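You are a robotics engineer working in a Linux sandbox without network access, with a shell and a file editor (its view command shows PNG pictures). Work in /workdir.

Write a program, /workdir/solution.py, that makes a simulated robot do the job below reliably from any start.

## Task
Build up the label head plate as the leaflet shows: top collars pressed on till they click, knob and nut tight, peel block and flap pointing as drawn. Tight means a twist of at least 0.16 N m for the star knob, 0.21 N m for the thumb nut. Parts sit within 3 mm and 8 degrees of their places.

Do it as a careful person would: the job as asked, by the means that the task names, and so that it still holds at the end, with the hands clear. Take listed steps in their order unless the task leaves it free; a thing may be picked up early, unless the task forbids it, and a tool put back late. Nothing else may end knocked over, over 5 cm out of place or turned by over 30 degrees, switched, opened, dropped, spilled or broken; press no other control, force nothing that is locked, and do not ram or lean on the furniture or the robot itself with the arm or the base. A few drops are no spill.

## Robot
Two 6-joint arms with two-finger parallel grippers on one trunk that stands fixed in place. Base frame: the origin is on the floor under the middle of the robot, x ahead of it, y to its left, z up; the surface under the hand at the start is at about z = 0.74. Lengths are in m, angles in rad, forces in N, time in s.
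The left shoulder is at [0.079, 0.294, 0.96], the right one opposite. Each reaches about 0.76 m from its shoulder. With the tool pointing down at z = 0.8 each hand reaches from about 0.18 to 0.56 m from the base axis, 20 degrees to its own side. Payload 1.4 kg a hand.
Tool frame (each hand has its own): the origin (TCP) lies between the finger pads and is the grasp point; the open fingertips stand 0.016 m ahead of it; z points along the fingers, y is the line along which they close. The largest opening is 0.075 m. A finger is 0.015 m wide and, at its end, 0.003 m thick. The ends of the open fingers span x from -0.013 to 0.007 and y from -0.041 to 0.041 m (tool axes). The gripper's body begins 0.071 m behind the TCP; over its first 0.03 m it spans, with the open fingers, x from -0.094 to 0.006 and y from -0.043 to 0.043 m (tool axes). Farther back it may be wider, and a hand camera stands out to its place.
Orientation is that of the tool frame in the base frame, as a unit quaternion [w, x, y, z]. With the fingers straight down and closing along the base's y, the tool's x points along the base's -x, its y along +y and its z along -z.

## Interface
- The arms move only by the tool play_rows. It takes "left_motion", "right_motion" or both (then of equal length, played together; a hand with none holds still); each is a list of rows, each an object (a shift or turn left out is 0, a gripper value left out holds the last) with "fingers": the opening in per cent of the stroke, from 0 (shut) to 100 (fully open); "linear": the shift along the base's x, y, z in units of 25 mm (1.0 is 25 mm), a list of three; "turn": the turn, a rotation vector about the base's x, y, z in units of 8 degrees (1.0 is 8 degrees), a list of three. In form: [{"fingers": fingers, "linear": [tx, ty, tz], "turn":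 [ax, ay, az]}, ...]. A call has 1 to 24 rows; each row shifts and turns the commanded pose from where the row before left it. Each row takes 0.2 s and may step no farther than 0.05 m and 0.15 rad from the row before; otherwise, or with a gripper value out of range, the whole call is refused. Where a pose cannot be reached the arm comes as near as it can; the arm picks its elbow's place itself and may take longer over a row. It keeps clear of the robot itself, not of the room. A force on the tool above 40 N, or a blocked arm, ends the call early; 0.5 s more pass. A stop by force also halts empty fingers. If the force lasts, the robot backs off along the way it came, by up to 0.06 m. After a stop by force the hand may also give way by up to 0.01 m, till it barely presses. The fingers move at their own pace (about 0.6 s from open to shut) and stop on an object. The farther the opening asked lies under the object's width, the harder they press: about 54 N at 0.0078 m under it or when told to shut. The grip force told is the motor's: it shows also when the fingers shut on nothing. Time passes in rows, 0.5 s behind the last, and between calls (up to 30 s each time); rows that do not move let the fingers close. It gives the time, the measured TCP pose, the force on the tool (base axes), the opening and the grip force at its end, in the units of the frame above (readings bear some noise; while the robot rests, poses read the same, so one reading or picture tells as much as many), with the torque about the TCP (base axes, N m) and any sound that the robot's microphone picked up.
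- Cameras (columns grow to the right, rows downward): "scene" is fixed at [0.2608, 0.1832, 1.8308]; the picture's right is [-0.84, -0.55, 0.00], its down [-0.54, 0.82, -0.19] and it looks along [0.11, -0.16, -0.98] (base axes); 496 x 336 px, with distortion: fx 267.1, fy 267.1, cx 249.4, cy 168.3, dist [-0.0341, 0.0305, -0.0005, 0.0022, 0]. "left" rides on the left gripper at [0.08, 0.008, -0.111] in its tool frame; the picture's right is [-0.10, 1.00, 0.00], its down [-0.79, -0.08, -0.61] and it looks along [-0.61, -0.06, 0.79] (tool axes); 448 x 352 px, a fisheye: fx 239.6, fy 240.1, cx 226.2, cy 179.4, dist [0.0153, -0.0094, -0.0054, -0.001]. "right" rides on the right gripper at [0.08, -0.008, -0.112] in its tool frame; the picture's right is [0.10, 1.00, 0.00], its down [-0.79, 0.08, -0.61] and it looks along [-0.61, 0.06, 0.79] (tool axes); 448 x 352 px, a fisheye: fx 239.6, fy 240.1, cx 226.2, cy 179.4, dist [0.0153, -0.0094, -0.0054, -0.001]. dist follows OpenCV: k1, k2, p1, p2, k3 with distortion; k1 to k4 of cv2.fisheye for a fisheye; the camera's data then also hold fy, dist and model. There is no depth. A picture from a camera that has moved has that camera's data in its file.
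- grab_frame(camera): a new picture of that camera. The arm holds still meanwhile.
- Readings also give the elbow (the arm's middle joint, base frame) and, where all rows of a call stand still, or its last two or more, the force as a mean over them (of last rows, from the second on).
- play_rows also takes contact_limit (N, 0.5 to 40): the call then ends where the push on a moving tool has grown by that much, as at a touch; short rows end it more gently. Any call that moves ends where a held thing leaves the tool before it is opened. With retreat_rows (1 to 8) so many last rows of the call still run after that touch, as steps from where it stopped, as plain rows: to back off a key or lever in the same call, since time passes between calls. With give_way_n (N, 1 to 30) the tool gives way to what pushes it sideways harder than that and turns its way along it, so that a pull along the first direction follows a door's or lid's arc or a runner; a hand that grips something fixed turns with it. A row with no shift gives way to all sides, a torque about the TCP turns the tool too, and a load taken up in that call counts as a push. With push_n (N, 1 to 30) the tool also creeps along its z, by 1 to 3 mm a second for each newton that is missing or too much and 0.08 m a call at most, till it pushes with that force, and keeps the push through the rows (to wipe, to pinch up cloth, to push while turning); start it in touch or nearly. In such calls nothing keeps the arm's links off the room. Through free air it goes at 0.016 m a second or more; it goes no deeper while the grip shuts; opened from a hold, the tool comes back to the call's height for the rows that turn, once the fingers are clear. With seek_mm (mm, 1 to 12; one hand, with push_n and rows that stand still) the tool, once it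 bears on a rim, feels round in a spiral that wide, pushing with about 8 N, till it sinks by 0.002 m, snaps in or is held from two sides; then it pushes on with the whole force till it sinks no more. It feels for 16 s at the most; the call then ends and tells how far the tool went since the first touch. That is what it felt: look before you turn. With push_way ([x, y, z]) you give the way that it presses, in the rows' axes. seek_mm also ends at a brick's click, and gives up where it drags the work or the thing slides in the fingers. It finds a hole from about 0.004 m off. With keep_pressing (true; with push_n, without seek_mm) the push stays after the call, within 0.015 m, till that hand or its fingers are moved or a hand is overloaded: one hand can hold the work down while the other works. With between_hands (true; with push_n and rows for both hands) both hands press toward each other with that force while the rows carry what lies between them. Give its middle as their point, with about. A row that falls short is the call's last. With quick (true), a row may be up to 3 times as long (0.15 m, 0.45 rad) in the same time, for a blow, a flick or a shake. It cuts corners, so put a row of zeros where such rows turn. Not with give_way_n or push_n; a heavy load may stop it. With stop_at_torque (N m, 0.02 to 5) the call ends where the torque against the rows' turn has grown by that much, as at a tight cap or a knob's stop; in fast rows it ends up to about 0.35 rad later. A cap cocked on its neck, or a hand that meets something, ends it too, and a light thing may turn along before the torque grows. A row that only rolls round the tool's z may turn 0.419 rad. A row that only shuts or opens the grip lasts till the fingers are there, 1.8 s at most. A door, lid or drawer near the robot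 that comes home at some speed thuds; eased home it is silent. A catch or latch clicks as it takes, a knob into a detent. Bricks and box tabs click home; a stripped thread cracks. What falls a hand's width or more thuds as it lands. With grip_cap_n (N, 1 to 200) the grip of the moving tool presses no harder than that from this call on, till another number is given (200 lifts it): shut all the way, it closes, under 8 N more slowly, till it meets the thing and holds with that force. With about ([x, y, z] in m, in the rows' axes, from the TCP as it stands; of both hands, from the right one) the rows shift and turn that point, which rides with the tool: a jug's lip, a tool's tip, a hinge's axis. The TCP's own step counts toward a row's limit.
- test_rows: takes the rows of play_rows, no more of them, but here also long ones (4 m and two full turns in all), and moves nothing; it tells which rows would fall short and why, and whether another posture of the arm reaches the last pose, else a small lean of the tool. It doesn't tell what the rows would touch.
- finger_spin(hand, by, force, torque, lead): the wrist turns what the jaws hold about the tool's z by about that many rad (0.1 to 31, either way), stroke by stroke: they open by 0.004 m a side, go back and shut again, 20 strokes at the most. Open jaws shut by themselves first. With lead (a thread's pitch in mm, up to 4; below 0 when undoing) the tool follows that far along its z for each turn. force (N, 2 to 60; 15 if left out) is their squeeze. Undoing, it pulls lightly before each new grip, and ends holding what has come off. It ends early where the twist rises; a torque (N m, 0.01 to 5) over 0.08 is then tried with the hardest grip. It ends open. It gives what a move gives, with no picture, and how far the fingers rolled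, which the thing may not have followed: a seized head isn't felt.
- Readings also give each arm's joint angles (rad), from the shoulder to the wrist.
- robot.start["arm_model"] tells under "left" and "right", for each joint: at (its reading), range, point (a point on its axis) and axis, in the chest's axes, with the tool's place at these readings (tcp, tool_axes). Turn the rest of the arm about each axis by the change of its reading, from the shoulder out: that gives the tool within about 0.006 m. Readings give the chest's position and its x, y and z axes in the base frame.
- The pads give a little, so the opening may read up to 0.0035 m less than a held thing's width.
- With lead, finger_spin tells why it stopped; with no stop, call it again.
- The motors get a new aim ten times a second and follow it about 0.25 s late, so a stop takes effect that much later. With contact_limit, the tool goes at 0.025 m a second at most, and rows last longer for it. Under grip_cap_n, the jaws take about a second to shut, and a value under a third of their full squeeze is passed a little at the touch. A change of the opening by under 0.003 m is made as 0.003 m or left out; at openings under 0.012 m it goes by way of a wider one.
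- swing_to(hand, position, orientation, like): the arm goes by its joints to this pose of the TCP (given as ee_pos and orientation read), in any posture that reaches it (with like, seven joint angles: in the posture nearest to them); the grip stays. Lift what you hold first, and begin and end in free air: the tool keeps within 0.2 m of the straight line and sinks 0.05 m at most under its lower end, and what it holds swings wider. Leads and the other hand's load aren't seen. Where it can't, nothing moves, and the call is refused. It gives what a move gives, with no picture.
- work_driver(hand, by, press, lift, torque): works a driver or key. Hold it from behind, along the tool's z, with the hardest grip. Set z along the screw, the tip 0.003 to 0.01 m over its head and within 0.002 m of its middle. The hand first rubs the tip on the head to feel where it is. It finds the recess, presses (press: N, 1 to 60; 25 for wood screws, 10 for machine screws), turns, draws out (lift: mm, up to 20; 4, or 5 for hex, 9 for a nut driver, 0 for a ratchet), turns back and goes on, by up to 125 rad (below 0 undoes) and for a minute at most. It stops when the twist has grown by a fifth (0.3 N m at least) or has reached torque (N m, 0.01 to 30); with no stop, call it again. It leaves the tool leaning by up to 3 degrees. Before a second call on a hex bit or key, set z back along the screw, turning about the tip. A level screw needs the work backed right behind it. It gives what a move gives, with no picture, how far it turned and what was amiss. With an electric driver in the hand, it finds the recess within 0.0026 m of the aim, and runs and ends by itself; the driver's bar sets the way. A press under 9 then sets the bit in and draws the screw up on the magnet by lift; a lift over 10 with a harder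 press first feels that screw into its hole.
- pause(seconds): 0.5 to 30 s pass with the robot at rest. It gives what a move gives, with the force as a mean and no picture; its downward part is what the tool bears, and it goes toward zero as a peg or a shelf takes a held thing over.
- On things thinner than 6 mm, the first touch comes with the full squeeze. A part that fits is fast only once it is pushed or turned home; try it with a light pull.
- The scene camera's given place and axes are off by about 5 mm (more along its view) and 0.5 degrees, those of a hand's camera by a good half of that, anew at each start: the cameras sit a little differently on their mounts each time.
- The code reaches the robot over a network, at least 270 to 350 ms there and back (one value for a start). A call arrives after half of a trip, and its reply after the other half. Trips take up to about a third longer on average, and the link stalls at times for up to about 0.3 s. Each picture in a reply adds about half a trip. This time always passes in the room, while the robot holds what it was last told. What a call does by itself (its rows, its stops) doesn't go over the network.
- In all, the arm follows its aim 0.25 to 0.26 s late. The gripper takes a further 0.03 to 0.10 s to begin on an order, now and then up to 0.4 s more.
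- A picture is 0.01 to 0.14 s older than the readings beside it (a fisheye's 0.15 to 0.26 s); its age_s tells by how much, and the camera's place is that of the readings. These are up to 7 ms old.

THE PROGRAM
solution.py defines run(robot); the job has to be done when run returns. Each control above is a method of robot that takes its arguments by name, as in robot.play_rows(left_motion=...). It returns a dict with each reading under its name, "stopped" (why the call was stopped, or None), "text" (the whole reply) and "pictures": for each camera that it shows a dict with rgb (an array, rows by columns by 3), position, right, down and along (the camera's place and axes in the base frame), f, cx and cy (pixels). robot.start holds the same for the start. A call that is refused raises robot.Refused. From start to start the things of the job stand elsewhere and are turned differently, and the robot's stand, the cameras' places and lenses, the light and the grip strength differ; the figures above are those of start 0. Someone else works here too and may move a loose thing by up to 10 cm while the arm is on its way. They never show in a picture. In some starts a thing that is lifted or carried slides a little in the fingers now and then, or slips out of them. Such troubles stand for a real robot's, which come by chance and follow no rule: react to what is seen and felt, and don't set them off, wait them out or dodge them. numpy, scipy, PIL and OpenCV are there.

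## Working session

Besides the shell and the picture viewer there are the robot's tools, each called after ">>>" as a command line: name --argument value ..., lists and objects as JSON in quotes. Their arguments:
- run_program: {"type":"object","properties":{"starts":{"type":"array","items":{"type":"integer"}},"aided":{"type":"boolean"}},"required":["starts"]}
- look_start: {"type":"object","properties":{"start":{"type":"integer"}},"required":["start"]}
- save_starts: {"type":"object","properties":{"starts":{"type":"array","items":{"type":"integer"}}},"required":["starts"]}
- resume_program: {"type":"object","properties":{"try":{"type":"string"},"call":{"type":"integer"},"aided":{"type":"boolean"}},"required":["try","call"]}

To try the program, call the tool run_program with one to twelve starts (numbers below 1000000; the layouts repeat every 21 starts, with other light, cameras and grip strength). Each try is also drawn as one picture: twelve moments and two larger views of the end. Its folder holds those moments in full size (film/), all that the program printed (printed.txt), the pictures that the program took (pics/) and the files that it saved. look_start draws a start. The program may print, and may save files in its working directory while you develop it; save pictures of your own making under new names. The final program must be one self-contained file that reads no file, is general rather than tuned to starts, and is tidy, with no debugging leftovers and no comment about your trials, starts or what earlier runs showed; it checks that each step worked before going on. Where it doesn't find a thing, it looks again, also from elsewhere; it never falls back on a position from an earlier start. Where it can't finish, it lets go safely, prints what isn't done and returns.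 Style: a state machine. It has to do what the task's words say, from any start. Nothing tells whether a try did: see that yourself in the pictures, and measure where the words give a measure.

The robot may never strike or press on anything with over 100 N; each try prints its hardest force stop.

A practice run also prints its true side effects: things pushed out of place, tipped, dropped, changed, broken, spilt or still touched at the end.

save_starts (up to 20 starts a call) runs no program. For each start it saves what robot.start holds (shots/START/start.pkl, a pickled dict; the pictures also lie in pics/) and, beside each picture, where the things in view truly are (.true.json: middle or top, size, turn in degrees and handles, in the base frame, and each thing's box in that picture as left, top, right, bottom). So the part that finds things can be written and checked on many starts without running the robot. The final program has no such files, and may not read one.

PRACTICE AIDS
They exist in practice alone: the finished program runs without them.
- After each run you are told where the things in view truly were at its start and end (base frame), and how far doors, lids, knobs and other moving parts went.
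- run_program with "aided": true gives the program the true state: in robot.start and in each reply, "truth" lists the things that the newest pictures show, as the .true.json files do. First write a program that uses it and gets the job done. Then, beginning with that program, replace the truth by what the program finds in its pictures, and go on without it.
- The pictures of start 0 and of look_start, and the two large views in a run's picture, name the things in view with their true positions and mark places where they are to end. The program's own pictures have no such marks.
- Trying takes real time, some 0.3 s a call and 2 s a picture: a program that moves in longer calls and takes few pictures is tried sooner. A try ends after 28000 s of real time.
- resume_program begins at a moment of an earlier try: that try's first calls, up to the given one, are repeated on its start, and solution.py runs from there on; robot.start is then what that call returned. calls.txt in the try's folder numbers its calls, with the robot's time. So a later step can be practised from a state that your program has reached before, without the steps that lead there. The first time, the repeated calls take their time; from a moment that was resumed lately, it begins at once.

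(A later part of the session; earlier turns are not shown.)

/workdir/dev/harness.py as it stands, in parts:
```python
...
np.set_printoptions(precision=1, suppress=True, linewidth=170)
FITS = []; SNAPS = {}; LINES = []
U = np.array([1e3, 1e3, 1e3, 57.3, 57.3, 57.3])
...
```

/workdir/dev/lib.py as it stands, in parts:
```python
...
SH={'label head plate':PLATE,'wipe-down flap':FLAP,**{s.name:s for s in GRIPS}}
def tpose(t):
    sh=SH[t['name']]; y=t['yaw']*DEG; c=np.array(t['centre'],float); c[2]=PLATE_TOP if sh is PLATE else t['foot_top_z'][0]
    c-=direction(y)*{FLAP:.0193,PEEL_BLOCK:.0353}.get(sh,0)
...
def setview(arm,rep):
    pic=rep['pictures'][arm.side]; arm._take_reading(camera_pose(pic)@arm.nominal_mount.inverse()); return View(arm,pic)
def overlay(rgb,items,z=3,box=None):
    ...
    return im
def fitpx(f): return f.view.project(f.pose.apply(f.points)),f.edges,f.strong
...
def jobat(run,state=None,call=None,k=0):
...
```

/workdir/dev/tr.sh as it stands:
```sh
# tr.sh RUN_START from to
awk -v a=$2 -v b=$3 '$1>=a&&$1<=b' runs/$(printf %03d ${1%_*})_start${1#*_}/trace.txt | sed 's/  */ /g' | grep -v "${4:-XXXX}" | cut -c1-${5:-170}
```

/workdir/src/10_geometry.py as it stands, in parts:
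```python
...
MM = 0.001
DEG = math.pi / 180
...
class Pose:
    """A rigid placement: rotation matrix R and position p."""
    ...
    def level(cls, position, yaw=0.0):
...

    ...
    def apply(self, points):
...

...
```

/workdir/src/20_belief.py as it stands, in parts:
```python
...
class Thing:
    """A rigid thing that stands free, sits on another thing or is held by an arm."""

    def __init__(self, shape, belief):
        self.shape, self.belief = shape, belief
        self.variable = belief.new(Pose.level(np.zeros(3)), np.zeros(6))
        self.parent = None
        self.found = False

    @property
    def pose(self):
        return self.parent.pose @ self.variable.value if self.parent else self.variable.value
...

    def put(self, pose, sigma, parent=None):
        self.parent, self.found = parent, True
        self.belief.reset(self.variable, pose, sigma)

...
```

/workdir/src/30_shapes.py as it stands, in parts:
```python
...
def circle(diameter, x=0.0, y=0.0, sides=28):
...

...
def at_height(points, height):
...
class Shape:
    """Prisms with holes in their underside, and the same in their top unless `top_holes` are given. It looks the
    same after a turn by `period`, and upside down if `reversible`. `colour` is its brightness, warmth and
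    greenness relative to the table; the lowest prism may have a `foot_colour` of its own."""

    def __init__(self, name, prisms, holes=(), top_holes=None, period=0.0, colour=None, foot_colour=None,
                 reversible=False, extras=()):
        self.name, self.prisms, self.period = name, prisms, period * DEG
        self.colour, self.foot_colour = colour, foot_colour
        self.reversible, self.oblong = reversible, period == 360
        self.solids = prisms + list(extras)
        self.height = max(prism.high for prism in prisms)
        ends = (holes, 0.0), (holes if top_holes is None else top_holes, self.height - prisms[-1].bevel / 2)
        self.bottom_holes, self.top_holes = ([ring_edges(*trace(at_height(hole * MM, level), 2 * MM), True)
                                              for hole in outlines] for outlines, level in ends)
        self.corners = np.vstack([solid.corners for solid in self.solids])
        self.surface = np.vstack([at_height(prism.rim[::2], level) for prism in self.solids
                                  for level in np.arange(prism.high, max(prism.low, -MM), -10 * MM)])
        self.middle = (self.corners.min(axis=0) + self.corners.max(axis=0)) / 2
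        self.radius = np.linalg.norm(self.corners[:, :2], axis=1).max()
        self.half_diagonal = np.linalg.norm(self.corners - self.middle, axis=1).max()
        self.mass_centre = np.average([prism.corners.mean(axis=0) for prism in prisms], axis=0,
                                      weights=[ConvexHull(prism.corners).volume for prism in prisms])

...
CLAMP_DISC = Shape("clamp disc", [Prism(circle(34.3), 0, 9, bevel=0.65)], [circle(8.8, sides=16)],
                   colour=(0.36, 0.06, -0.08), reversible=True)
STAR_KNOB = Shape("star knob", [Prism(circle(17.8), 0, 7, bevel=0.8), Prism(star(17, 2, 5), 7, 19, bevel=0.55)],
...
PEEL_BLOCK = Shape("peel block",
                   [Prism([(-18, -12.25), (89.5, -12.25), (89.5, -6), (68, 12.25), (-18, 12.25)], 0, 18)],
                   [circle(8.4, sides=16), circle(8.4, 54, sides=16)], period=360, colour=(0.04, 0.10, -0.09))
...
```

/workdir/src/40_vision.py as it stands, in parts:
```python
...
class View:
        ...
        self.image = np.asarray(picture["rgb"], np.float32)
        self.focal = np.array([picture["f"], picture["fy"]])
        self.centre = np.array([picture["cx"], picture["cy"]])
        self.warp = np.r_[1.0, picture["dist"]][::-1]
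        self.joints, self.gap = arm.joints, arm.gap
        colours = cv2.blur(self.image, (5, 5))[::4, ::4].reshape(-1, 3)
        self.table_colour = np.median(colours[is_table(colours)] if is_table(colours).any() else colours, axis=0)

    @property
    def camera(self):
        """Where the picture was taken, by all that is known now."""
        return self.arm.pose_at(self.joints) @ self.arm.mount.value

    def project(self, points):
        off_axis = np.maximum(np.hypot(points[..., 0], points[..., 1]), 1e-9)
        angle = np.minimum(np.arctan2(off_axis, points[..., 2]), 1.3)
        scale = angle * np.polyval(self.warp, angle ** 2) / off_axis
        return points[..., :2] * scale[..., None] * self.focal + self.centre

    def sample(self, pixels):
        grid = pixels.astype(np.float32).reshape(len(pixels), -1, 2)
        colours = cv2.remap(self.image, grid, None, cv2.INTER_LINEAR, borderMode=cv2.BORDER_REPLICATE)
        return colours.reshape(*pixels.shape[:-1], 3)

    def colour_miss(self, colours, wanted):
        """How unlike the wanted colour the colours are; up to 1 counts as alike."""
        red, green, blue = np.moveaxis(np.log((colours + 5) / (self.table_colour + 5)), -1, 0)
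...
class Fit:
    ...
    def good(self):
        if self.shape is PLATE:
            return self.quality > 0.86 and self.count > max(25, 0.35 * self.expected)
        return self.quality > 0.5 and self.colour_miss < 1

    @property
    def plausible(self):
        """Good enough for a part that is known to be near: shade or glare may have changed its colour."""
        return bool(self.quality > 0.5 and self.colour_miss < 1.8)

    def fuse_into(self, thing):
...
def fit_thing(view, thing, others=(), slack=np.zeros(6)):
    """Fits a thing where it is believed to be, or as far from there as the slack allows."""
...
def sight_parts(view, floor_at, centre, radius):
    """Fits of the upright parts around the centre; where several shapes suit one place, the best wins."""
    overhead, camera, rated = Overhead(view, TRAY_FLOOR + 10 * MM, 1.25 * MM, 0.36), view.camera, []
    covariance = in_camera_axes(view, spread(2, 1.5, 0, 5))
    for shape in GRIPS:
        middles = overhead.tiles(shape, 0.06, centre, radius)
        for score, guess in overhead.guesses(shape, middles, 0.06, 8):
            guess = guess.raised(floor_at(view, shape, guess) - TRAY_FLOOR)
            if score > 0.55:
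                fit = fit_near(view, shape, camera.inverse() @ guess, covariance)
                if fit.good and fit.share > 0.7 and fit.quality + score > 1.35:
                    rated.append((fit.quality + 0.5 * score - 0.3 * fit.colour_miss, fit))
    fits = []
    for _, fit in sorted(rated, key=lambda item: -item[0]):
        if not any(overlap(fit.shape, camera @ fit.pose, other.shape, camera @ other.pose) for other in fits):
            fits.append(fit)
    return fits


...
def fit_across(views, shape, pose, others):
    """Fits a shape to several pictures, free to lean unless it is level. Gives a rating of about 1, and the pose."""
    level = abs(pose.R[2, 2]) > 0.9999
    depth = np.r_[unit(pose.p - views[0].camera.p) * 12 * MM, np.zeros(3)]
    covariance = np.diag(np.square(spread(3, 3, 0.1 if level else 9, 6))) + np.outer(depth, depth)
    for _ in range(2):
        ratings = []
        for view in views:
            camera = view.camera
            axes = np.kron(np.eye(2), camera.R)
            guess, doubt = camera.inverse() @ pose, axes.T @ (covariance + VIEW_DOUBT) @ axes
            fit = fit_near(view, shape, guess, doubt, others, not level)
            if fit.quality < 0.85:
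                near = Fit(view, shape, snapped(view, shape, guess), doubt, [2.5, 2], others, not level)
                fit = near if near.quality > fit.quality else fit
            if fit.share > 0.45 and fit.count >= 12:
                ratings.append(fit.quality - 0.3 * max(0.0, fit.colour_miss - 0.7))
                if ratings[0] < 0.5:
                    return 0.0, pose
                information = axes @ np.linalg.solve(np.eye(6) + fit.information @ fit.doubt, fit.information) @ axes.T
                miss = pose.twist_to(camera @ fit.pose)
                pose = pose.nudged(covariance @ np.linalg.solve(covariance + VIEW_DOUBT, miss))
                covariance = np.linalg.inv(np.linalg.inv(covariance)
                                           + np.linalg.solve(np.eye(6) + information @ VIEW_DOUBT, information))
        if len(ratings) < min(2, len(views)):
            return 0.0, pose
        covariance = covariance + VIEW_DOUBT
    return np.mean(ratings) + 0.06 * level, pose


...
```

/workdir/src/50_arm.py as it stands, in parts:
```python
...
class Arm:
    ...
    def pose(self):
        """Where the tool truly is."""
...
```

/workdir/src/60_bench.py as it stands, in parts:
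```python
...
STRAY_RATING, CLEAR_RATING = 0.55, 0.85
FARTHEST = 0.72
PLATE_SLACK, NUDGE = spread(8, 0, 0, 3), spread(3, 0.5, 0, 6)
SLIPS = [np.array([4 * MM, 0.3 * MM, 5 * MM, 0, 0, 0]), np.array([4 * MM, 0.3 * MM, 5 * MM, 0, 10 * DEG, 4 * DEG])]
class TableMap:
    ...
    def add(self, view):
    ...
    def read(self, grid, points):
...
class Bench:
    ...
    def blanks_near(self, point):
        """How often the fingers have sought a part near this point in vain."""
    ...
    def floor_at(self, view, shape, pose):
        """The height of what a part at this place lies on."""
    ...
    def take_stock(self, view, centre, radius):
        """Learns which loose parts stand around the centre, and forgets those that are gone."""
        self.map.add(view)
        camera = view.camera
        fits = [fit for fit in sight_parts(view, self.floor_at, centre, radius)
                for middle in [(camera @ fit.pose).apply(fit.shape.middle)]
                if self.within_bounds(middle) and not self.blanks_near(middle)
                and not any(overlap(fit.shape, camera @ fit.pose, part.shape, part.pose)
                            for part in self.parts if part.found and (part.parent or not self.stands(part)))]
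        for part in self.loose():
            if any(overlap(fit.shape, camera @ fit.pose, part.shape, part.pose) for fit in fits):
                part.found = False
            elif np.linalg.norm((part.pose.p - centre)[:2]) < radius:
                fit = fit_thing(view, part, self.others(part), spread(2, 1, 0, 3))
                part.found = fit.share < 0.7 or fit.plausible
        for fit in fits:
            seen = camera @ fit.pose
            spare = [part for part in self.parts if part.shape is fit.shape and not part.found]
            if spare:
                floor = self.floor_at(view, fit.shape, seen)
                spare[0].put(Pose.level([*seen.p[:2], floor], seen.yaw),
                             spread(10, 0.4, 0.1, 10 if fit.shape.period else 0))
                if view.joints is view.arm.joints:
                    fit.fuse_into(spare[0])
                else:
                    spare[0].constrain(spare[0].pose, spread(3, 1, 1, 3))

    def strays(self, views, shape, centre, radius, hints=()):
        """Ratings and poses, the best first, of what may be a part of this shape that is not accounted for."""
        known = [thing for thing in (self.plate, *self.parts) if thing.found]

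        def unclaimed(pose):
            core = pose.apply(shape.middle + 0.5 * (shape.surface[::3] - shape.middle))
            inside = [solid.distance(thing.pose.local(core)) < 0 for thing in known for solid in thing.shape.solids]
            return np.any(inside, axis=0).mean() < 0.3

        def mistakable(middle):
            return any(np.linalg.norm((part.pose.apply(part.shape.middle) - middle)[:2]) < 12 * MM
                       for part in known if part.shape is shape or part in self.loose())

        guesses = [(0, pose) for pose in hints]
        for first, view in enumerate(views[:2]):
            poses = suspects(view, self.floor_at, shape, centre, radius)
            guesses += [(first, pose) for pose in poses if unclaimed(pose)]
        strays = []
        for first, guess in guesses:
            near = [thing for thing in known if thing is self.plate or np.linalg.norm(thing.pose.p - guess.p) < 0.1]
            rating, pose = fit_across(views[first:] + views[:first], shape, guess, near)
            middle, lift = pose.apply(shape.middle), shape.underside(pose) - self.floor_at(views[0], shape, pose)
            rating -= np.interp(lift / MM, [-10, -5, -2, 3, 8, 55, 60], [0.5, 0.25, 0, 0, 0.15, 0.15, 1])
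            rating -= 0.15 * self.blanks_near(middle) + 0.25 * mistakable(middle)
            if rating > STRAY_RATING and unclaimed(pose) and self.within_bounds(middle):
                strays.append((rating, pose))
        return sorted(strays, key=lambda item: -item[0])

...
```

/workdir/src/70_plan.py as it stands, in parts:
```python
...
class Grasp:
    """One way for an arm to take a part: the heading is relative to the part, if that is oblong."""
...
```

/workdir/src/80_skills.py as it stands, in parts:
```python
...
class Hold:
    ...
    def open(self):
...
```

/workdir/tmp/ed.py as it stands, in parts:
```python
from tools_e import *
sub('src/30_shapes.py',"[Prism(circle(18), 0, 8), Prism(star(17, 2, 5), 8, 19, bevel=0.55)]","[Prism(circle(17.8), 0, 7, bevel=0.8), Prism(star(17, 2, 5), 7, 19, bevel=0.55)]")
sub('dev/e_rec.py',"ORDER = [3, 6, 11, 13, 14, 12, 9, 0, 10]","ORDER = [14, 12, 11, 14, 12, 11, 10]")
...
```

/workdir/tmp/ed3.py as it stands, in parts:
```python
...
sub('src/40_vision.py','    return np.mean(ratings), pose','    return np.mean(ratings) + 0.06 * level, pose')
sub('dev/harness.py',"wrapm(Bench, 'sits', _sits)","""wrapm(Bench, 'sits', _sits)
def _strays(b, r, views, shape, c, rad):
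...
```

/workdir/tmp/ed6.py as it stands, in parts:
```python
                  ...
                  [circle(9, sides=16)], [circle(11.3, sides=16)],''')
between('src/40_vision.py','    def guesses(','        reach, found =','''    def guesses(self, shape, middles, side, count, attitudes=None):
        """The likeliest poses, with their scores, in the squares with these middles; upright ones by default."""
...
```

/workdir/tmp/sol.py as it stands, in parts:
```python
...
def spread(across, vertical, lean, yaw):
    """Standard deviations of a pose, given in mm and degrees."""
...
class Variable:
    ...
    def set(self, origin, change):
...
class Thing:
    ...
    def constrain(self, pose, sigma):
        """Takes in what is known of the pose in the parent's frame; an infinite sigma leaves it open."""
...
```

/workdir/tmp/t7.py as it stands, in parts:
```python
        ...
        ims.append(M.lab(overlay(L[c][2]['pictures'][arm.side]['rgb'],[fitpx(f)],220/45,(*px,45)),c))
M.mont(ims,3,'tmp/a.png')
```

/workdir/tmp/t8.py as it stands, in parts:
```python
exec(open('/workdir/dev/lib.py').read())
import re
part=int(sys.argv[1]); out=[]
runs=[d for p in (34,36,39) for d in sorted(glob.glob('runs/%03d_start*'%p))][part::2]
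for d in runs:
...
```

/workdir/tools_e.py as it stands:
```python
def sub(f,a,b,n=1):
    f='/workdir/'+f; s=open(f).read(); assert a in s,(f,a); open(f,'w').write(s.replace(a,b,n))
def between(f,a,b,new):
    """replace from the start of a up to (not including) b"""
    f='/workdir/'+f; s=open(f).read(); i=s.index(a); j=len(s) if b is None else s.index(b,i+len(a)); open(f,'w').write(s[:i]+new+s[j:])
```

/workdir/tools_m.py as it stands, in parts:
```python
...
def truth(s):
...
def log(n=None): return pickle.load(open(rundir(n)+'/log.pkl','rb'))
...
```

```bash
cd /workdir && python - <<'EOF'
from tools_e import *
f='src/30_shapes.py'
sub(f,'''    greenness relative to the table; the lowest prism may have a `foot_colour` of its own."""''','''    greenness relative to the table; the lowest prism may have a `foot_colour` of its own. The outline of a
    `faint` shape hardly shows on its tray."""''')
sub(f,'reversible=False, extras=()):','reversible=False, faint=False, extras=()):')
sub(f,'self.colour, self.foot_colour = colour, foot_colour','self.colour, self.foot_colour, self.faint = colour, foot_colour, faint')
sub(f,'colour=(0.36, 0.06, -0.08), reversible=True)','colour=(0.36, 0.06, -0.08), reversible=True, faint=True)')
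f='src/40_vision.py'
sub(f,'''    @property
    def good(self):''','''    @property
    def merit(self):
        """The quality, and more for a faint part if its hole shows dark in an even face."""
        if not self.shape.faint:
            return self.quality
        rings = (at_height(ring * MM, self.shape.height) for ring in (np.r_[circle(3), circle(6)], circle(22)))
        hole, face = (self.view.sample(self.view.project(self.pose.apply(ring))).mean(axis=1) for ring in rings)
        return self.quality + 0.18 * (np.percentile(hole, 25) < 0.66 * np.median(face) > 6.6 * np.std(face))

    @property
    def good(self):''')
sub(f,'''        return self.quality + 0.18 * (np.percentile(hole, 25) < 0.66 * np.median(face) > 6.6 * np.std(face))
''','''        shows = np.percentile(hole, 25) < 0.66 * np.median(face) and np.std(face) < 0.1 * np.median(face)
        return self.quality + 0.18 * shows
''')
sub(f,'return self.quality > 0.5 and self.colour_miss < 1\n','return self.merit > 0.5 and self.colour_miss < 1\n')
sub(f,'bool(self.quality > 0.5 and self.colour_miss < 1.8)','bool(self.merit > 0.5 and self.colour_miss < 1.8)')
sub(f,'fit.quality + score > 1.35','fit.merit + score > 1.35')
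sub(f,'ratings.append(fit.quality - 0.3','ratings.append(fit.merit - 0.3')
EOF
sh dev/tr.sh 39_40 785 830 "xxx" 150; grep "stock" runs/039_start40/trace.txt | cut -c1-120 | sed -n '1,14p;24,32p'; grep -n "good\b\|plausible" src/*.py | cut -c1-150
```

```text
 785 1754 TURN star knob 12 
 786 1759 screw 0.7 at[ 2.2 -0. 42.3] lean1.1 yaw-0.1 gap34.6 F[2.2 1. 1.4] M-0.11
 786 1759 TIGHTEN star knob 1 
 788 1762 tighten 0.62 at[ 2.4 -0.1 42.2] lean1.2 yaw3.1 gap34.6 F[ 0.4 -0.5 -0.5] M0.62
 788 1762 RELEASE star knob 1 
 791 1768 VERIFY star knob 1 
 793 1768 see r plate T n151 q0.99 s2.0 
 793 1768 sits True n99 q0.77 s4.5 c0.5 share 1.00 z0.6 
 793 1768 CHOOSE peel block 1 
 793 1768 SEARCH peel block 1 
 796 1773 see r plate T n63 q0.98 s1.1 
 796 1773 strays 1 0.80[ 586.4 -193.3 769.3] l47 0.76[ 578.8 -187.8 778.2] l47
 799 1788 see r plate F n25(36) q0.96 s1.6/n26(36) q0.92 s0.3 
 799 1788 strays 1 0.61[308.5 186.3 766.6] l112 0.60[338.7 223.8 769.9] l69
 802 1802 see r plate T n110(117) q1.00 s1.6 
 802 1802 strays 1 
 805 1816 see r plate T n133(139) q1.00 s1.4 
 805 1816 strays 1 0.72[ 258.3 -257.8 768.4] l90 0.67[ 263.2 -228.2 771.5] l89
 808 1829 see r plate T n51 q1.00 s1.3 
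 808 1829 strays 1 0.93[ 558.7 -436.4 749.9] l0 0.93[ 558.7 -436.4 749.9] l0
 810 1844 see r plate N n0 q0.00 s0.0 
 813 1849 see r plate T n90(96) q0.98 s2.5 
 817 1859 see r plate N n0 q0.00 s0.0 
 817 1859 strays 3 0.97[ 558.5 -435.5 752.5] l0 0.96[ 558.5 -436.2 752.3] l0
 819 1890 see r plate N n0 q0.00 s0.0 
 822 1895 see r plate T n94(100) q0.98 s2.0 
 826 1906 see r plate N n0 q0.00 s0.0 
 826 1906 strays 6 0.97[ 558. -436. 753.] l0 0.96[ 558.1 -436.1 752.9] l0
 826 1906 cpu 92
 826 1906 CHOOSE peel block 2 
 826 1906 PICK peel block 1 right tilt0 swing103 [ 559. -400.3 744. ]
 830 1942 see r plate T n70 q1.00 s1.3 
 830 1942 stock peck thut flap
  51  119   stock guer guer clar clar peck
  54  126   stock flar flar flar guer guer guer clar clar peck
  57  134   stock flar flar flar guer guer guer clar clar peck
  60  141   stock flar flar flar guer guer guer clar clar peck
  63  148   stock flar flar flar guer guer guer clar clar drer clsc peck flap
  65  157   stock flar flar flar guer guer guer clar clar drer clsc stob peck thut flap
  68  164   stock flar flar flar guer guer guer clar clar drer clsc stob peck thut flap
  73  178   stock flar flar flar guer guer guer clar clar clar drer clsc stob peck thut flap
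  76  185   stock flar flar flar guer guer guer clar clar clar drer clsc stob peck thut flap
  79  192   stock flar flar flar guer guer guer clar clar clar drer clsc stob peck thut flap
  81  199   stock flar flar flar guer guer guer clar clar clar drer clsc stob peck thut flap
  84  206   stock flar flar flar guer guer guer clar clar clar drer clsc stob peck thut flap
  86  212   stock flar flar flar guer guer guer clar clar clar drer clsc stob peck thut flap
  89  218   stock flar flar flar guer guer guer clar clar clar drer clsc stob peck thut flap
 558 1201   stock clar drer clsc stob peck thut flap
 591 1261   stock drer clsc stob peck thut flap
 623 1323   stock clsc stob peck thut flap
 654 1379   stock stob peck thut flap
 830 1942   stock peck thut flap
 865 2010   stock thut flap
1009 2404   stock flap
1028 2445   stock flap
src/40_vision.py:180:    def good(self):
src/40_vision.py:186:    def plausible(self):
src/40_vision.py:331:                if fit.good and fit.share > 0.7 and fit.merit + score > 1.35:
src/60_bench.py:119:            if fit.good and fit.surprise < 4.5:
src/60_bench.py:125:            if fit.good and fit.count > 55:
src/60_bench.py:149:                if moved.plausible and moved.quality > fit.quality + margin:
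src/60_bench.py:151:        if fit.plausible:
src/60_bench.py:154:        return fit.plausible
src/60_bench.py:166:        shown = fit.plausible and fit.share > 0.4
src/60_bench.py:197:                part.found = fit.share < 0.7 or fit.plausible
```

```bash
cd /workdir && cat > tmp/t10.py <<'EOF'
exec(open('/workdir/dev/lib.py').read())
for d in [d for p in (34,36,39) for d in sorted(glob.glob('runs/%03d_start*'%p))]:
    run=d[6:].replace('_start','_'); j=jobat(run,'CHOOSE'); b=j.bench; T=M.truth(int(run.split('_')[1])%21); s=''
    for p in b.parts:
        if not p.found: s+=' missing:'+p.shape.name; continue
        e=min([np.linalg.norm((tpose(t).p-p.pose.p)[:2]) for t in T if SH.get(t['name']) is p.shape]+[9])
        if e>.03: s+=' odd:%s%s yaw%.0f e%.2f'%(p.shape.name,(p.pose.p*1e3).round(),p.pose.yaw/DEG,e)
    print(run,s)
j=jobat('39_40','CHOOSE'); b=j.bench; p=[p for p in b.parts if p.shape is PEEL_BLOCK][0]; L=M.log('39_40'); arm=b.arms[0]
v=setview(arm,L[51][2]); f=fit_thing(v,p,[],spread(8,3,0,3)); print(f.quality,f.colour_miss)
cv2.imwrite('tmp/a.png',overlay(L[51][2]['pictures']['right']['rgb'],[fitpx(f)],2)[:,:,::-1])
EOF
python tmp/t10.py
```

```text
34_23 
34_24 
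34_26  missing:clip-on collar
34_39 
36_27  missing:clip-on collar missing:thumb nut
36_28  missing:peel block
36_30 
36_31  missing:flat collar
36_32  odd:peel block[ 215. -316.  740.] yaw90 e0.31
36_34  missing:clamp disc
36_35 
36_75 
39_21  missing:thumb nut
39_22  odd:peel block[ 477. -291.  744.] yaw79 e0.06
39_25 
39_29  missing:clip-on collar
39_36  missing:flat collar
39_37 
39_38 
39_40  odd:peel block[ 628. -155.  744.] yaw-98 e0.25
0.6225352112676057 0.6816786929351968
```

View /workdir/tmp/a.png

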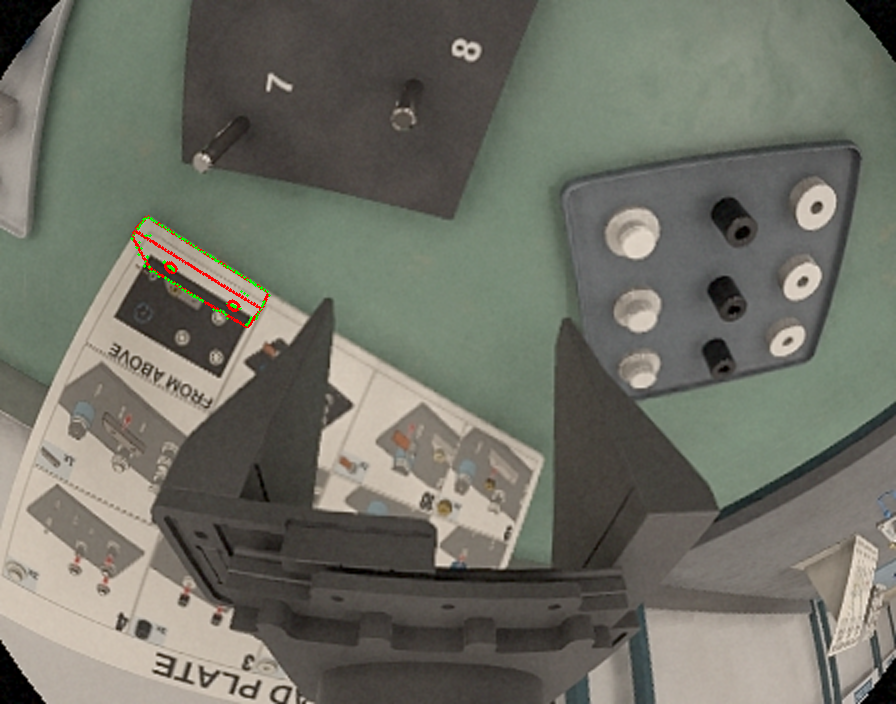

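```bash
cd /workdir && python - <<'EOF'
import tools_m as M
names=set()
for s in range(20):
    for t in M.truth(s):
        names.add(t['name'])
        if 'leaf' in t['name'].lower() or 'stand' in t['name'].lower(): print(s,{k:v for k,v in t.items() if k not in('box',)})
print(names)
EOF
grep -h "strays [36]" runs/03[5-9]_start*/trace.txt | grep -o "strays [36] [0-9.]*\[ *[0-9.]* *[-0-9.]* *[0-9.]* *\] l[0-9]*" | tr -d '[]' | awk '{split($3,a," "); print}' | sed 's/\([0-9]\.[0-9][0-9]\)\([0-9 ]\)/\1 \2/' | awk '$4>590' | sort -k4 -n | head -40
```

```text
{'label head plate', 'clip-on collar', 'guide roller', 'star knob', 'flat collar', 'clamp disc', 'thumb nut', 'wipe-down flap', 'peel block', 'drive roller'}
strays 3 0.96  593.6 -271.1  752.4 l0
strays 6 0.91  593.7 -271.4  752.4 l0
strays 3 0.96  593.8 -271.1  752.5 l0
strays 3 0.96  593.8 -271.2  752.8 l0
strays 6 0.95  593.8 -271.7  752.8 l0
strays 3 0.94  593.9 -271.9  753.7 l0
strays 6 0.97  593.9 -270.6  752.5 l0
strays 6 0.97  594.  -270.7  752.5 l0
strays 3 0.98  594.1 -269.5  752.9 l0
strays 6 0.95  594.1 -271.7  753.2 l0
strays 6 0.96  594.1 -271.8  752.9 l0
strays 6 0.87  594.2 -271.3  753.6 l0
strays 6 0.95  594.2 -270.7  752.5 l0
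strays 6 0.96  594.2 -271.8  752.8 l0
strays 3 0.94  594.3 -270.2  752.5 l0
strays 3 0.97  594.3 -270.5  752.4 l0
strays 3 0.95  594.5 -269.9  753.  l0
strays 3 0.86  594.9 -271.4  753.8 l0
strays 3 0.87  594.9 -271.4  752.5 l0
strays 6 0.86  595.1 -271.3  753.1 l0
strays 6 0.79  601.  -395.7  753.7 l91
strays 3 0.79  601.3 -395.9  752.8 l92
strays 3 0.82  637.2 -311.6  751.8 l180
strays 6 0.82  637.3 -312.1  752.4 l180
strays 3 0.70  656.3 -280.   780.  l43
strays 6 0.67  680.3 -273.7  758.5 l129
strays 6 0.59 705.1  22.1 766.8 l146
strays 3 0.61 706.2  30.2 768.2 l144
```

```bash
cd /workdir && python - <<'EOF'
from tools_e import *
f='src/20_belief.py'
sub(f,'''    """A rigid thing that stands free, sits on another thing or is held by an arm."""''','''    """A rigid thing that stands free, sits on another thing or is held by an arm. Its `merit` is below 1
    as long as it is known from a single picture."""''')
sub(f,'''        self.found = False

    @property
    def pose''','''        self.found, self.merit = False, 0.0

    @property
    def pose''')
sub(f,'''    def put(self, pose, sigma, parent=None):
        self.parent, self.found = parent, True''','''    def put(self, pose, sigma, parent=None, merit=1.0):
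        self.parent, self.found, self.merit = parent, True, merit''')
f='src/60_bench.py'
sub(f,'FARTHEST = 0.72\n','FARTHEST, LEAFLET_AHEAD = 0.7, 0.665\n')
between(f,'''        for fit in fits:
            seen = camera @ fit.pose''','    def strays','''        for fit in fits:
            self.register(fit)

    def register(self, fit):
        """Takes a sighting for a part that is still missing, or else for one that was seen much less well."""
        part = min((part for part in self.parts if part.shape is fit.shape and not part.parent),
                   key=lambda part: part.merit * part.found, default=None)
        if part and part.merit * part.found < fit.merit - 0.15:
            seen = fit.view.camera @ fit.pose
            part.put(Pose.level([*seen.p[:2], self.floor_at(fit.view, fit.shape, seen)], seen.yaw),
                     spread(10, 0.4, 0.1, 10 if fit.shape.period else 0), merit=fit.merit)
            fit.fuse_into(part)

''')
sub(f,'rating -= 0.15 * self.blanks_near(middle) + 0.25 * mistakable(middle)','rating -= 0.15 * self.blanks_near(middle) + 0.15 * (middle[0] > LEAFLET_AHEAD) + 0.25 * mistakable(middle)')
EOF
grep -n "take_stock" src/*.py; git diff --no-index src_bak_038/60_bench.py src/60_bench.py | grep -A12 "view.joints is"; grep -n "joints" src/40_vision.py src/60_bench.py
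```

```text
src/60_bench.py:183:    def take_stock(self, view, centre, radius):
src/90_job.py:86:            self.bench.take_stock(view, point, 0.2)
src/90_job.py:130:                bench.take_stock(view, point, 0.2)
src/90_job.py:143:            bench.take_stock(bench.observe(arm), self.last_seen, 0.13)
src/40_vision.py:32:        self.joints, self.gap = arm.joints, arm.gap
src/40_vision.py:39:        return self.arm.pose_at(self.joints) @ self.arm.mount.valuebash: git: command not found
```

```bash
cd /workdir && python - <<'EOF'
from tools_e import *
f='src/60_bench.py'
sub(f,'''            fit.fuse_into(part)

    def strays''','''            if fit.view.joints is fit.view.arm.joints:
                fit.fuse_into(part)
            else:
                part.constrain(part.pose, spread(3, 1, 1, 3))

    def strays''')
sub('dev/harness.py','FITS = []; SNAPS','Thing.merit = 1.0; Grasp.roll = 0.0\nFITS = []; SNAPS')
EOF
cat dev/replay.py | head -40; awk 'length>120{print FILENAME": "FNR": "length}' src/*.py
```

```text
class Replay:
    def __init__(s,n,skip=(),sig=(1.5,1,.1,3)):
        s.L=M.log(n); st=s.L[0][2]; s.B=B=Belief(); s.arms={h:Arm(Fake(st),h,B) for h in('left','right')}; s.things=[]
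        for t in st['truth']:
            if t['name'] in SH:
                sh=SH[t['name']]; th=Thing(sh,B); th.put(tpose(t),spread(1,.5,.1,.5) if sh is PLATE else spread(*sig)); s.things.append(th)
        s.plate=s.of(PLATE)[0]; s.skip=skip; s.i=0; s.views={}; s.fits={}
    def of(s,sh): return [t for t in s.things if t.shape is sh]
    def near(s,th): return [o for o in s.things if o is not th and (th is s.plate or o is s.plate or np.linalg.norm(o.pose.p-th.pose.p)<.15)]
    def until(s,end,say=False):
        while s.i<end:
            s.i+=1; n,k,r=s.L[s.i]
            if n!='grab_frame':
                for a in s.arms.values():
                    if a.side+'_orientation' in r: a._read(r)
                continue
            if s.i+1<len(s.L) and s.L[s.i+1][0]=='grab_frame' and s.L[s.i+1][1]==k: continue
            a=s.arms[k['camera']]; v=setview(a,r); o=[]
            for th in s.things:
                if th.shape in s.skip or not v.framed(v.project(a.camera.local(th.pose.p))) and th is not s.plate: continue
                f=fit_thing(v,th,s.near(th)); ok=f.quality>(.8 if th is s.plate else .55)
                if ok: f.fuse_into(th)
                s.fits[s.i,th.shape.name]=f
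                o.append('%s n%d q%.2f'%(th.shape.name[:5],f.count,f.quality))
            s.views[s.i]=(v,a.camera)
            if say: print(s.i,*o)
    def rect(s,i,pose,w,res):
        v,cam=s.views[i]; g=(np.arange(int(w/res))-int(w/res)//2)*res; X,Y=np.meshgrid(g,-g)
        px=v.project(cam.local(pose.apply(np.stack([X,Y,0*X],-1)))).astype(np.float32)
        return np.clip(cv2.remap(v.image,px,None,cv2.INTER_CUBIC),0,255).astype(np.uint8)
```

```bash
cd /workdir && cat dev/t_plan.py; cat dev/t_slide.py | head -50; for s in 23 24 26 39; do :; done; cat > tmp/t11.py <<'EOF'
exec(open('/workdir/dev/lib.py').read())
for d in [d for p in (34,36,39) for d in sorted(glob.glob('runs/%03d_start*'%p))]:
    run=d[6:].replace('_start','_'); j=jobat(run,'CHOOSE'); b=j.bench
    print(run,[(a.stand.value.p*1e3).round() for a in b.arms],[(a.base*1e3).round()[:2] for a in b.arms])
EOF
python tmp/t11.py
```

```text
import os; os.environ["BARE"]="1"
exec(open('dev/lib.py').read())
def world(s):
    st=M.load(s); b=Bench(Fake(st)); T=[(SH[t['name']],tpose(t)) for t in M.truth(s) if t['name'] in SH]
    for a in b.arms: a.calibrated=True
    for sh,p in T:
        th=b.plate if sh is PLATE else [x for x in b.parts if x.shape is sh and not x.found][0]
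        th.put(p,np.zeros(6))
    P=b.map.points; bare=(P[:,0]>.13)&(P[:,0]<max(.68,b.plate.pose.apply(PLATE.corners)[:,0].max()+.03))
    g=[p.pose for p in b.loose(GUIDE_ROLLER)]; trays=[Pose.level(np.mean([p.p for p in g],0),g[0].yaw)]
    k=b.loose(PEEL_BLOCK)[0].pose; trays.append(k@Pose.level([.0353+.028,0,0]))
    for t in trays: bare&=np.abs(t.local(P)[:,:2]).max(1)>.116
    b.map.bare=bare.reshape(TableMap.CELLS); return b
def draw(im,pose,col):
    px=lambda P:np.int32(np.c_[(.7-P[:,1])*400,(.85-P[:,0])*400])
    cv2.polylines(im,[px(pose.apply(PLATE.prisms[0].top))],True,col,1)
    for p in px(pose.apply(at_height(np.array(POSTS)*MM,0))): cv2.circle(im,tuple(p),2,col,-1)
if __name__=='__main__':
  ims=[]
  for s in map(int,sys.argv[2:]):
    b=world(s); im=np.repeat(np.uint8(b.map.bare[::-1,::-1][:,30:310]*60)[...,None],3,2); im=cv2.resize(im,None,fx=2,fy=2); draw(im,b.plate.pose,(255,0,0)); t0=time.time(); o=''
    st=lambda: np.array([[*b.plate.pose.p[:2],b.plate.pose.yaw]])
    o+='%.1f'%toil(b,LEAFLET,st())[0]
    for k in range(4):
        pl=best_pull(b,LEAFLET,False)
        if not pl: break
        a,h,sh=pl; x=st()
        for _ in range(20): x=pulled(x,h[:2],sh[None,:2]/20)
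        b.plate.put(Pose.level([*x[0,:2],PLATE_TOP],x[0,2]),np.zeros(6)); draw(im,b.plate.pose,(0,255,0) if k==0 else (255,255,0)); o+=' %s %.2f-> %.1f'%(a.side[0],np.linalg.norm(sh),toil(b,LEAFLET,x)[0])
    t1=time.time(); o+=' |'
    for step in LEAFLET:
        c=[(*best_grasp(b,p,p.pose,step),p) for p in b.loose(step.shape)]; cost,g,p=min(c,key=lambda x:x[0])
        if g: o+=' %s%d'%(g.arm.side[0],round(g.tilt/DEG))
        else:
            G=grasps(b,p,p.pose)
            if not G: o+=' NOGRASP:'+step.shape.name[:5]
            else:
                g=G[0][1]; p.put(g.tool.inverse()@p.pose,np.zeros(6),g.arm); rp=resting_pose(b,g.arm,p,step); o+=' relay'+('' if rp else 'FAIL')+':'+step.shape.name[:5]
        p.put(step.on_plate(step.seat),np.zeros(6),b.plate)
    print(s,o,'%.0f+%.0f s'%(t1-t0,time.time()-t1)); sys.stdout.flush(); ims.append(M.lab(im,s))
  M.mont(ims,3,'tmp/%s.png'%sys.argv[1])
exec(open('dev/lib.py').read())
for d in sorted(glob.glob('runs/031_*')):
    run='31_'+d.split('start')[1]; L=M.log(run); REC=Rec(Fake(L[0][2])); S=snaps(run); first=None
    for key in sorted(S,key=lambda k:k[0]):
        if key[1] not in('LIFT','CARRY','INSERT','SEAT'): continue
        job=unsnap(S[key])[0]; h=job.hold
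        if not h: continue
        v=h.part.variable.value
        if key[1]=='LIFT': first=v; shown=False; continue
        if first is None: continue
        tw=first.twist_to(v); g=(v.apply(h.grip.point)-first.apply(h.grip.point))*1e3
        if (np.linalg.norm(g)>1.8 or abs(tw[4])>2.5*DEG) and not shown: print(run,key,h.part.shape.name,g.round(1),(tw[3:]/DEG).round(1)); shown=True
34_23 [array([19., -3., -3.]), array([ 9., -4., -1.])] [array([  61., -299.]), array([ 53., 296.])]
34_24 [array([ 3., -5., -3.]), array([18., -0.,  2.])] [array([  45., -301.]), array([ 67., 300.])]
34_26 [array([ 7., -5., -2.]), array([7., 1., 1.])] [array([  55., -303.]), array([ 54., 298.])]
34_39 [array([22., -5., -4.]), array([ 6., -1.,  1.])] [array([  63., -304.]), array([ 56., 296.])]
36_27 [array([ 3., -4., -1.]), array([21.,  5., -2.])] [array([  48., -303.]), array([ 59., 298.])]
36_28 [array([ 4., -4., -4.]), array([10., -4.,  0.])] [array([  56., -303.]), array([ 59., 293.])]
36_30 [array([10., -4., -2.]), array([15.,  3., -3.])] [array([  58., -298.]), array([ 60., 302.])]
36_31 [array([-8.,  0.,  4.]), array([22., -4.,  4.])] [array([  44., -296.]), array([ 73., 298.])]
36_32 [array([13., -4., -2.]), array([ 1., -1., -1.])] [array([  62., -303.]), array([ 51., 296.])]
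36_34 [array([ 3., -6.,  1.]), array([14.,  4., -0.])] [array([  54., -305.]), array([ 61., 301.])]
36_35 [array([ 5., -6., -3.]), array([16.,  4., -0.])] [array([  58., -304.]), array([ 63., 300.])]
36_75 [array([11., -5., -5.]), array([10.,  3.,  2.])] [array([  52., -302.]), array([ 58., 300.])]
39_21 [array([-13.,  -3.,   2.]), array([32., -3., -1.])] [array([  45., -299.]), array([ 75., 295.])]
39_22 [array([ 9., -6., -0.]), array([ 9.,  3., -2.])] [array([  52., -301.]), array([ 59., 298.])]
39_25 [array([21., -2.,  0.]), array([-5.,  9.,  2.])] [array([  72., -301.]), array([ 46., 305.])]
39_29 [array([18., -2.,  1.]), array([-6.,  3.,  2.])] [array([  65., -301.]), array([ 47., 303.])]
39_36 [array([ 6., -7., -0.]), array([15.,  2., -0.])] [array([  54., -306.]), array([ 60., 298.])]
39_37 [array([11., -1., -2.]), array([10., -1., -0.])] [array([  63., -300.]), array([ 58., 297.])]
39_38 [array([ 9., -0., -3.]), array([10., -1.,  3.])] [array([  57., -298.]), array([ 57., 296.])]
39_40 [array([18., -1., -2.]), array([11., -1., -1.])] [array([  66., -303.]), array([ 56., 298.])]
```

```bash
cd /workdir && ls && wc -l src/*.py && python tmp/unused.py; cat build.sh; cat dev/t_plan.py
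```

```text
build.sh
dev
pics
runs
shots
solution.py
src
src_bak_027
src_bak_038
start0
tmp
tools_e.py
tools_m.py
    15 src/00_head.py
   181 src/10_geometry.py
   120 src/20_belief.py
   265 src/30_shapes.py
   400 src/40_vision.py
   200 src/50_arm.py
   293 src/60_bench.py
   314 src/70_plan.py
   193 src/80_skills.py
   374 src/90_job.py
  2355 total
set()
#!/bin/sh
# build.sh final | dev | exp FILE | lib
cd /workdir
case $1 in
 final) cat src/*.py > solution.py;;
 dev) cat src/*.py dev/harness.py $2 > solution.py;;
 lib) cat src/*.py > tmp/sol.$$; mv tmp/sol.$$ tmp/sol.py;;
esac
import os; os.environ["BARE"]="1"
exec(open('dev/lib.py').read())
def world(s):
    st=M.load(s); b=Bench(Fake(st)); T=[(SH[t['name']],tpose(t)) for t in M.truth(s) if t['name'] in SH]
    for a in b.arms: a.calibrated=True
    for sh,p in T:
        th=b.plate if sh is PLATE else [x for x in b.parts if x.shape is sh and not x.found][0]
        th.put(p,np.zeros(6))
    P=b.map.points; bare=(P[:,0]>.13)&(P[:,0]<max(.68,b.plate.pose.apply(PLATE.corners)[:,0].max()+.03))
    g=[p.pose for p in b.loose(GUIDE_ROLLER)]; trays=[Pose.level(np.mean([p.p for p in g],0),g[0].yaw)]
    k=b.loose(PEEL_BLOCK)[0].pose; trays.append(k@Pose.level([.0353+.028,0,0]))
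    for t in trays: bare&=np.abs(t.local(P)[:,:2]).max(1)>.116
    b.map.bare=bare.reshape(TableMap.CELLS); return b
def draw(im,pose,col):
    px=lambda P:np.int32(np.c_[(.7-P[:,1])*400,(.85-P[:,0])*400])
    cv2.polylines(im,[px(pose.apply(PLATE.prisms[0].top))],True,col,1)
    for p in px(pose.apply(at_height(np.array(POSTS)*MM,0))): cv2.circle(im,tuple(p),2,col,-1)
if __name__=='__main__':
  ims=[]
  for s in map(int,sys.argv[2:]):
    b=world(s); im=np.repeat(np.uint8(b.map.bare[::-1,::-1][:,30:310]*60)[...,None],3,2); im=cv2.resize(im,None,fx=2,fy=2); draw(im,b.plate.pose,(255,0,0)); t0=time.time(); o=''
    st=lambda: np.array([[*b.plate.pose.p[:2],b.plate.pose.yaw]])
    o+='%.1f'%toil(b,LEAFLET,st())[0]
    for k in range(4):
        pl=best_pull(b,LEAFLET,False)
        if not pl: break
        a,h,sh=pl; x=st()
        for _ in range(20): x=pulled(x,h[:2],sh[None,:2]/20)
        b.plate.put(Pose.level([*x[0,:2],PLATE_TOP],x[0,2]),np.zeros(6)); draw(im,b.plate.pose,(0,255,0) if k==0 else (255,255,0)); o+=' %s %.2f-> %.1f'%(a.side[0],np.linalg.norm(sh),toil(b,LEAFLET,x)[0])
    t1=time.time(); o+=' |'
    for step in LEAFLET:
        c=[(*best_grasp(b,p,p.pose,step),p) for p in b.loose(step.shape)]; cost,g,p=min(c,key=lambda x:x[0])
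        if g: o+=' %s%d'%(g.arm.side[0],round(g.tilt/DEG))
        else:
            G=grasps(b,p,p.pose)
            if not G: o+=' NOGRASP:'+step.shape.name[:5]
            else:
                g=G[0][1]; p.put(g.tool.inverse()@p.pose,np.zeros(6),g.arm); rp=resting_pose(b,g.arm,p,step); o+=' relay'+('' if rp else 'FAIL')+':'+step.shape.name[:5]
        p.put(step.on_plate(step.seat),np.zeros(6),b.plate)
    print(s,o,'%.0f+%.0f s'%(t1-t0,time.time()-t1)); sys.stdout.flush(); ims.append(M.lab(im,s))
  M.mont(ims,3,'tmp/%s.png'%sys.argv[1])
```

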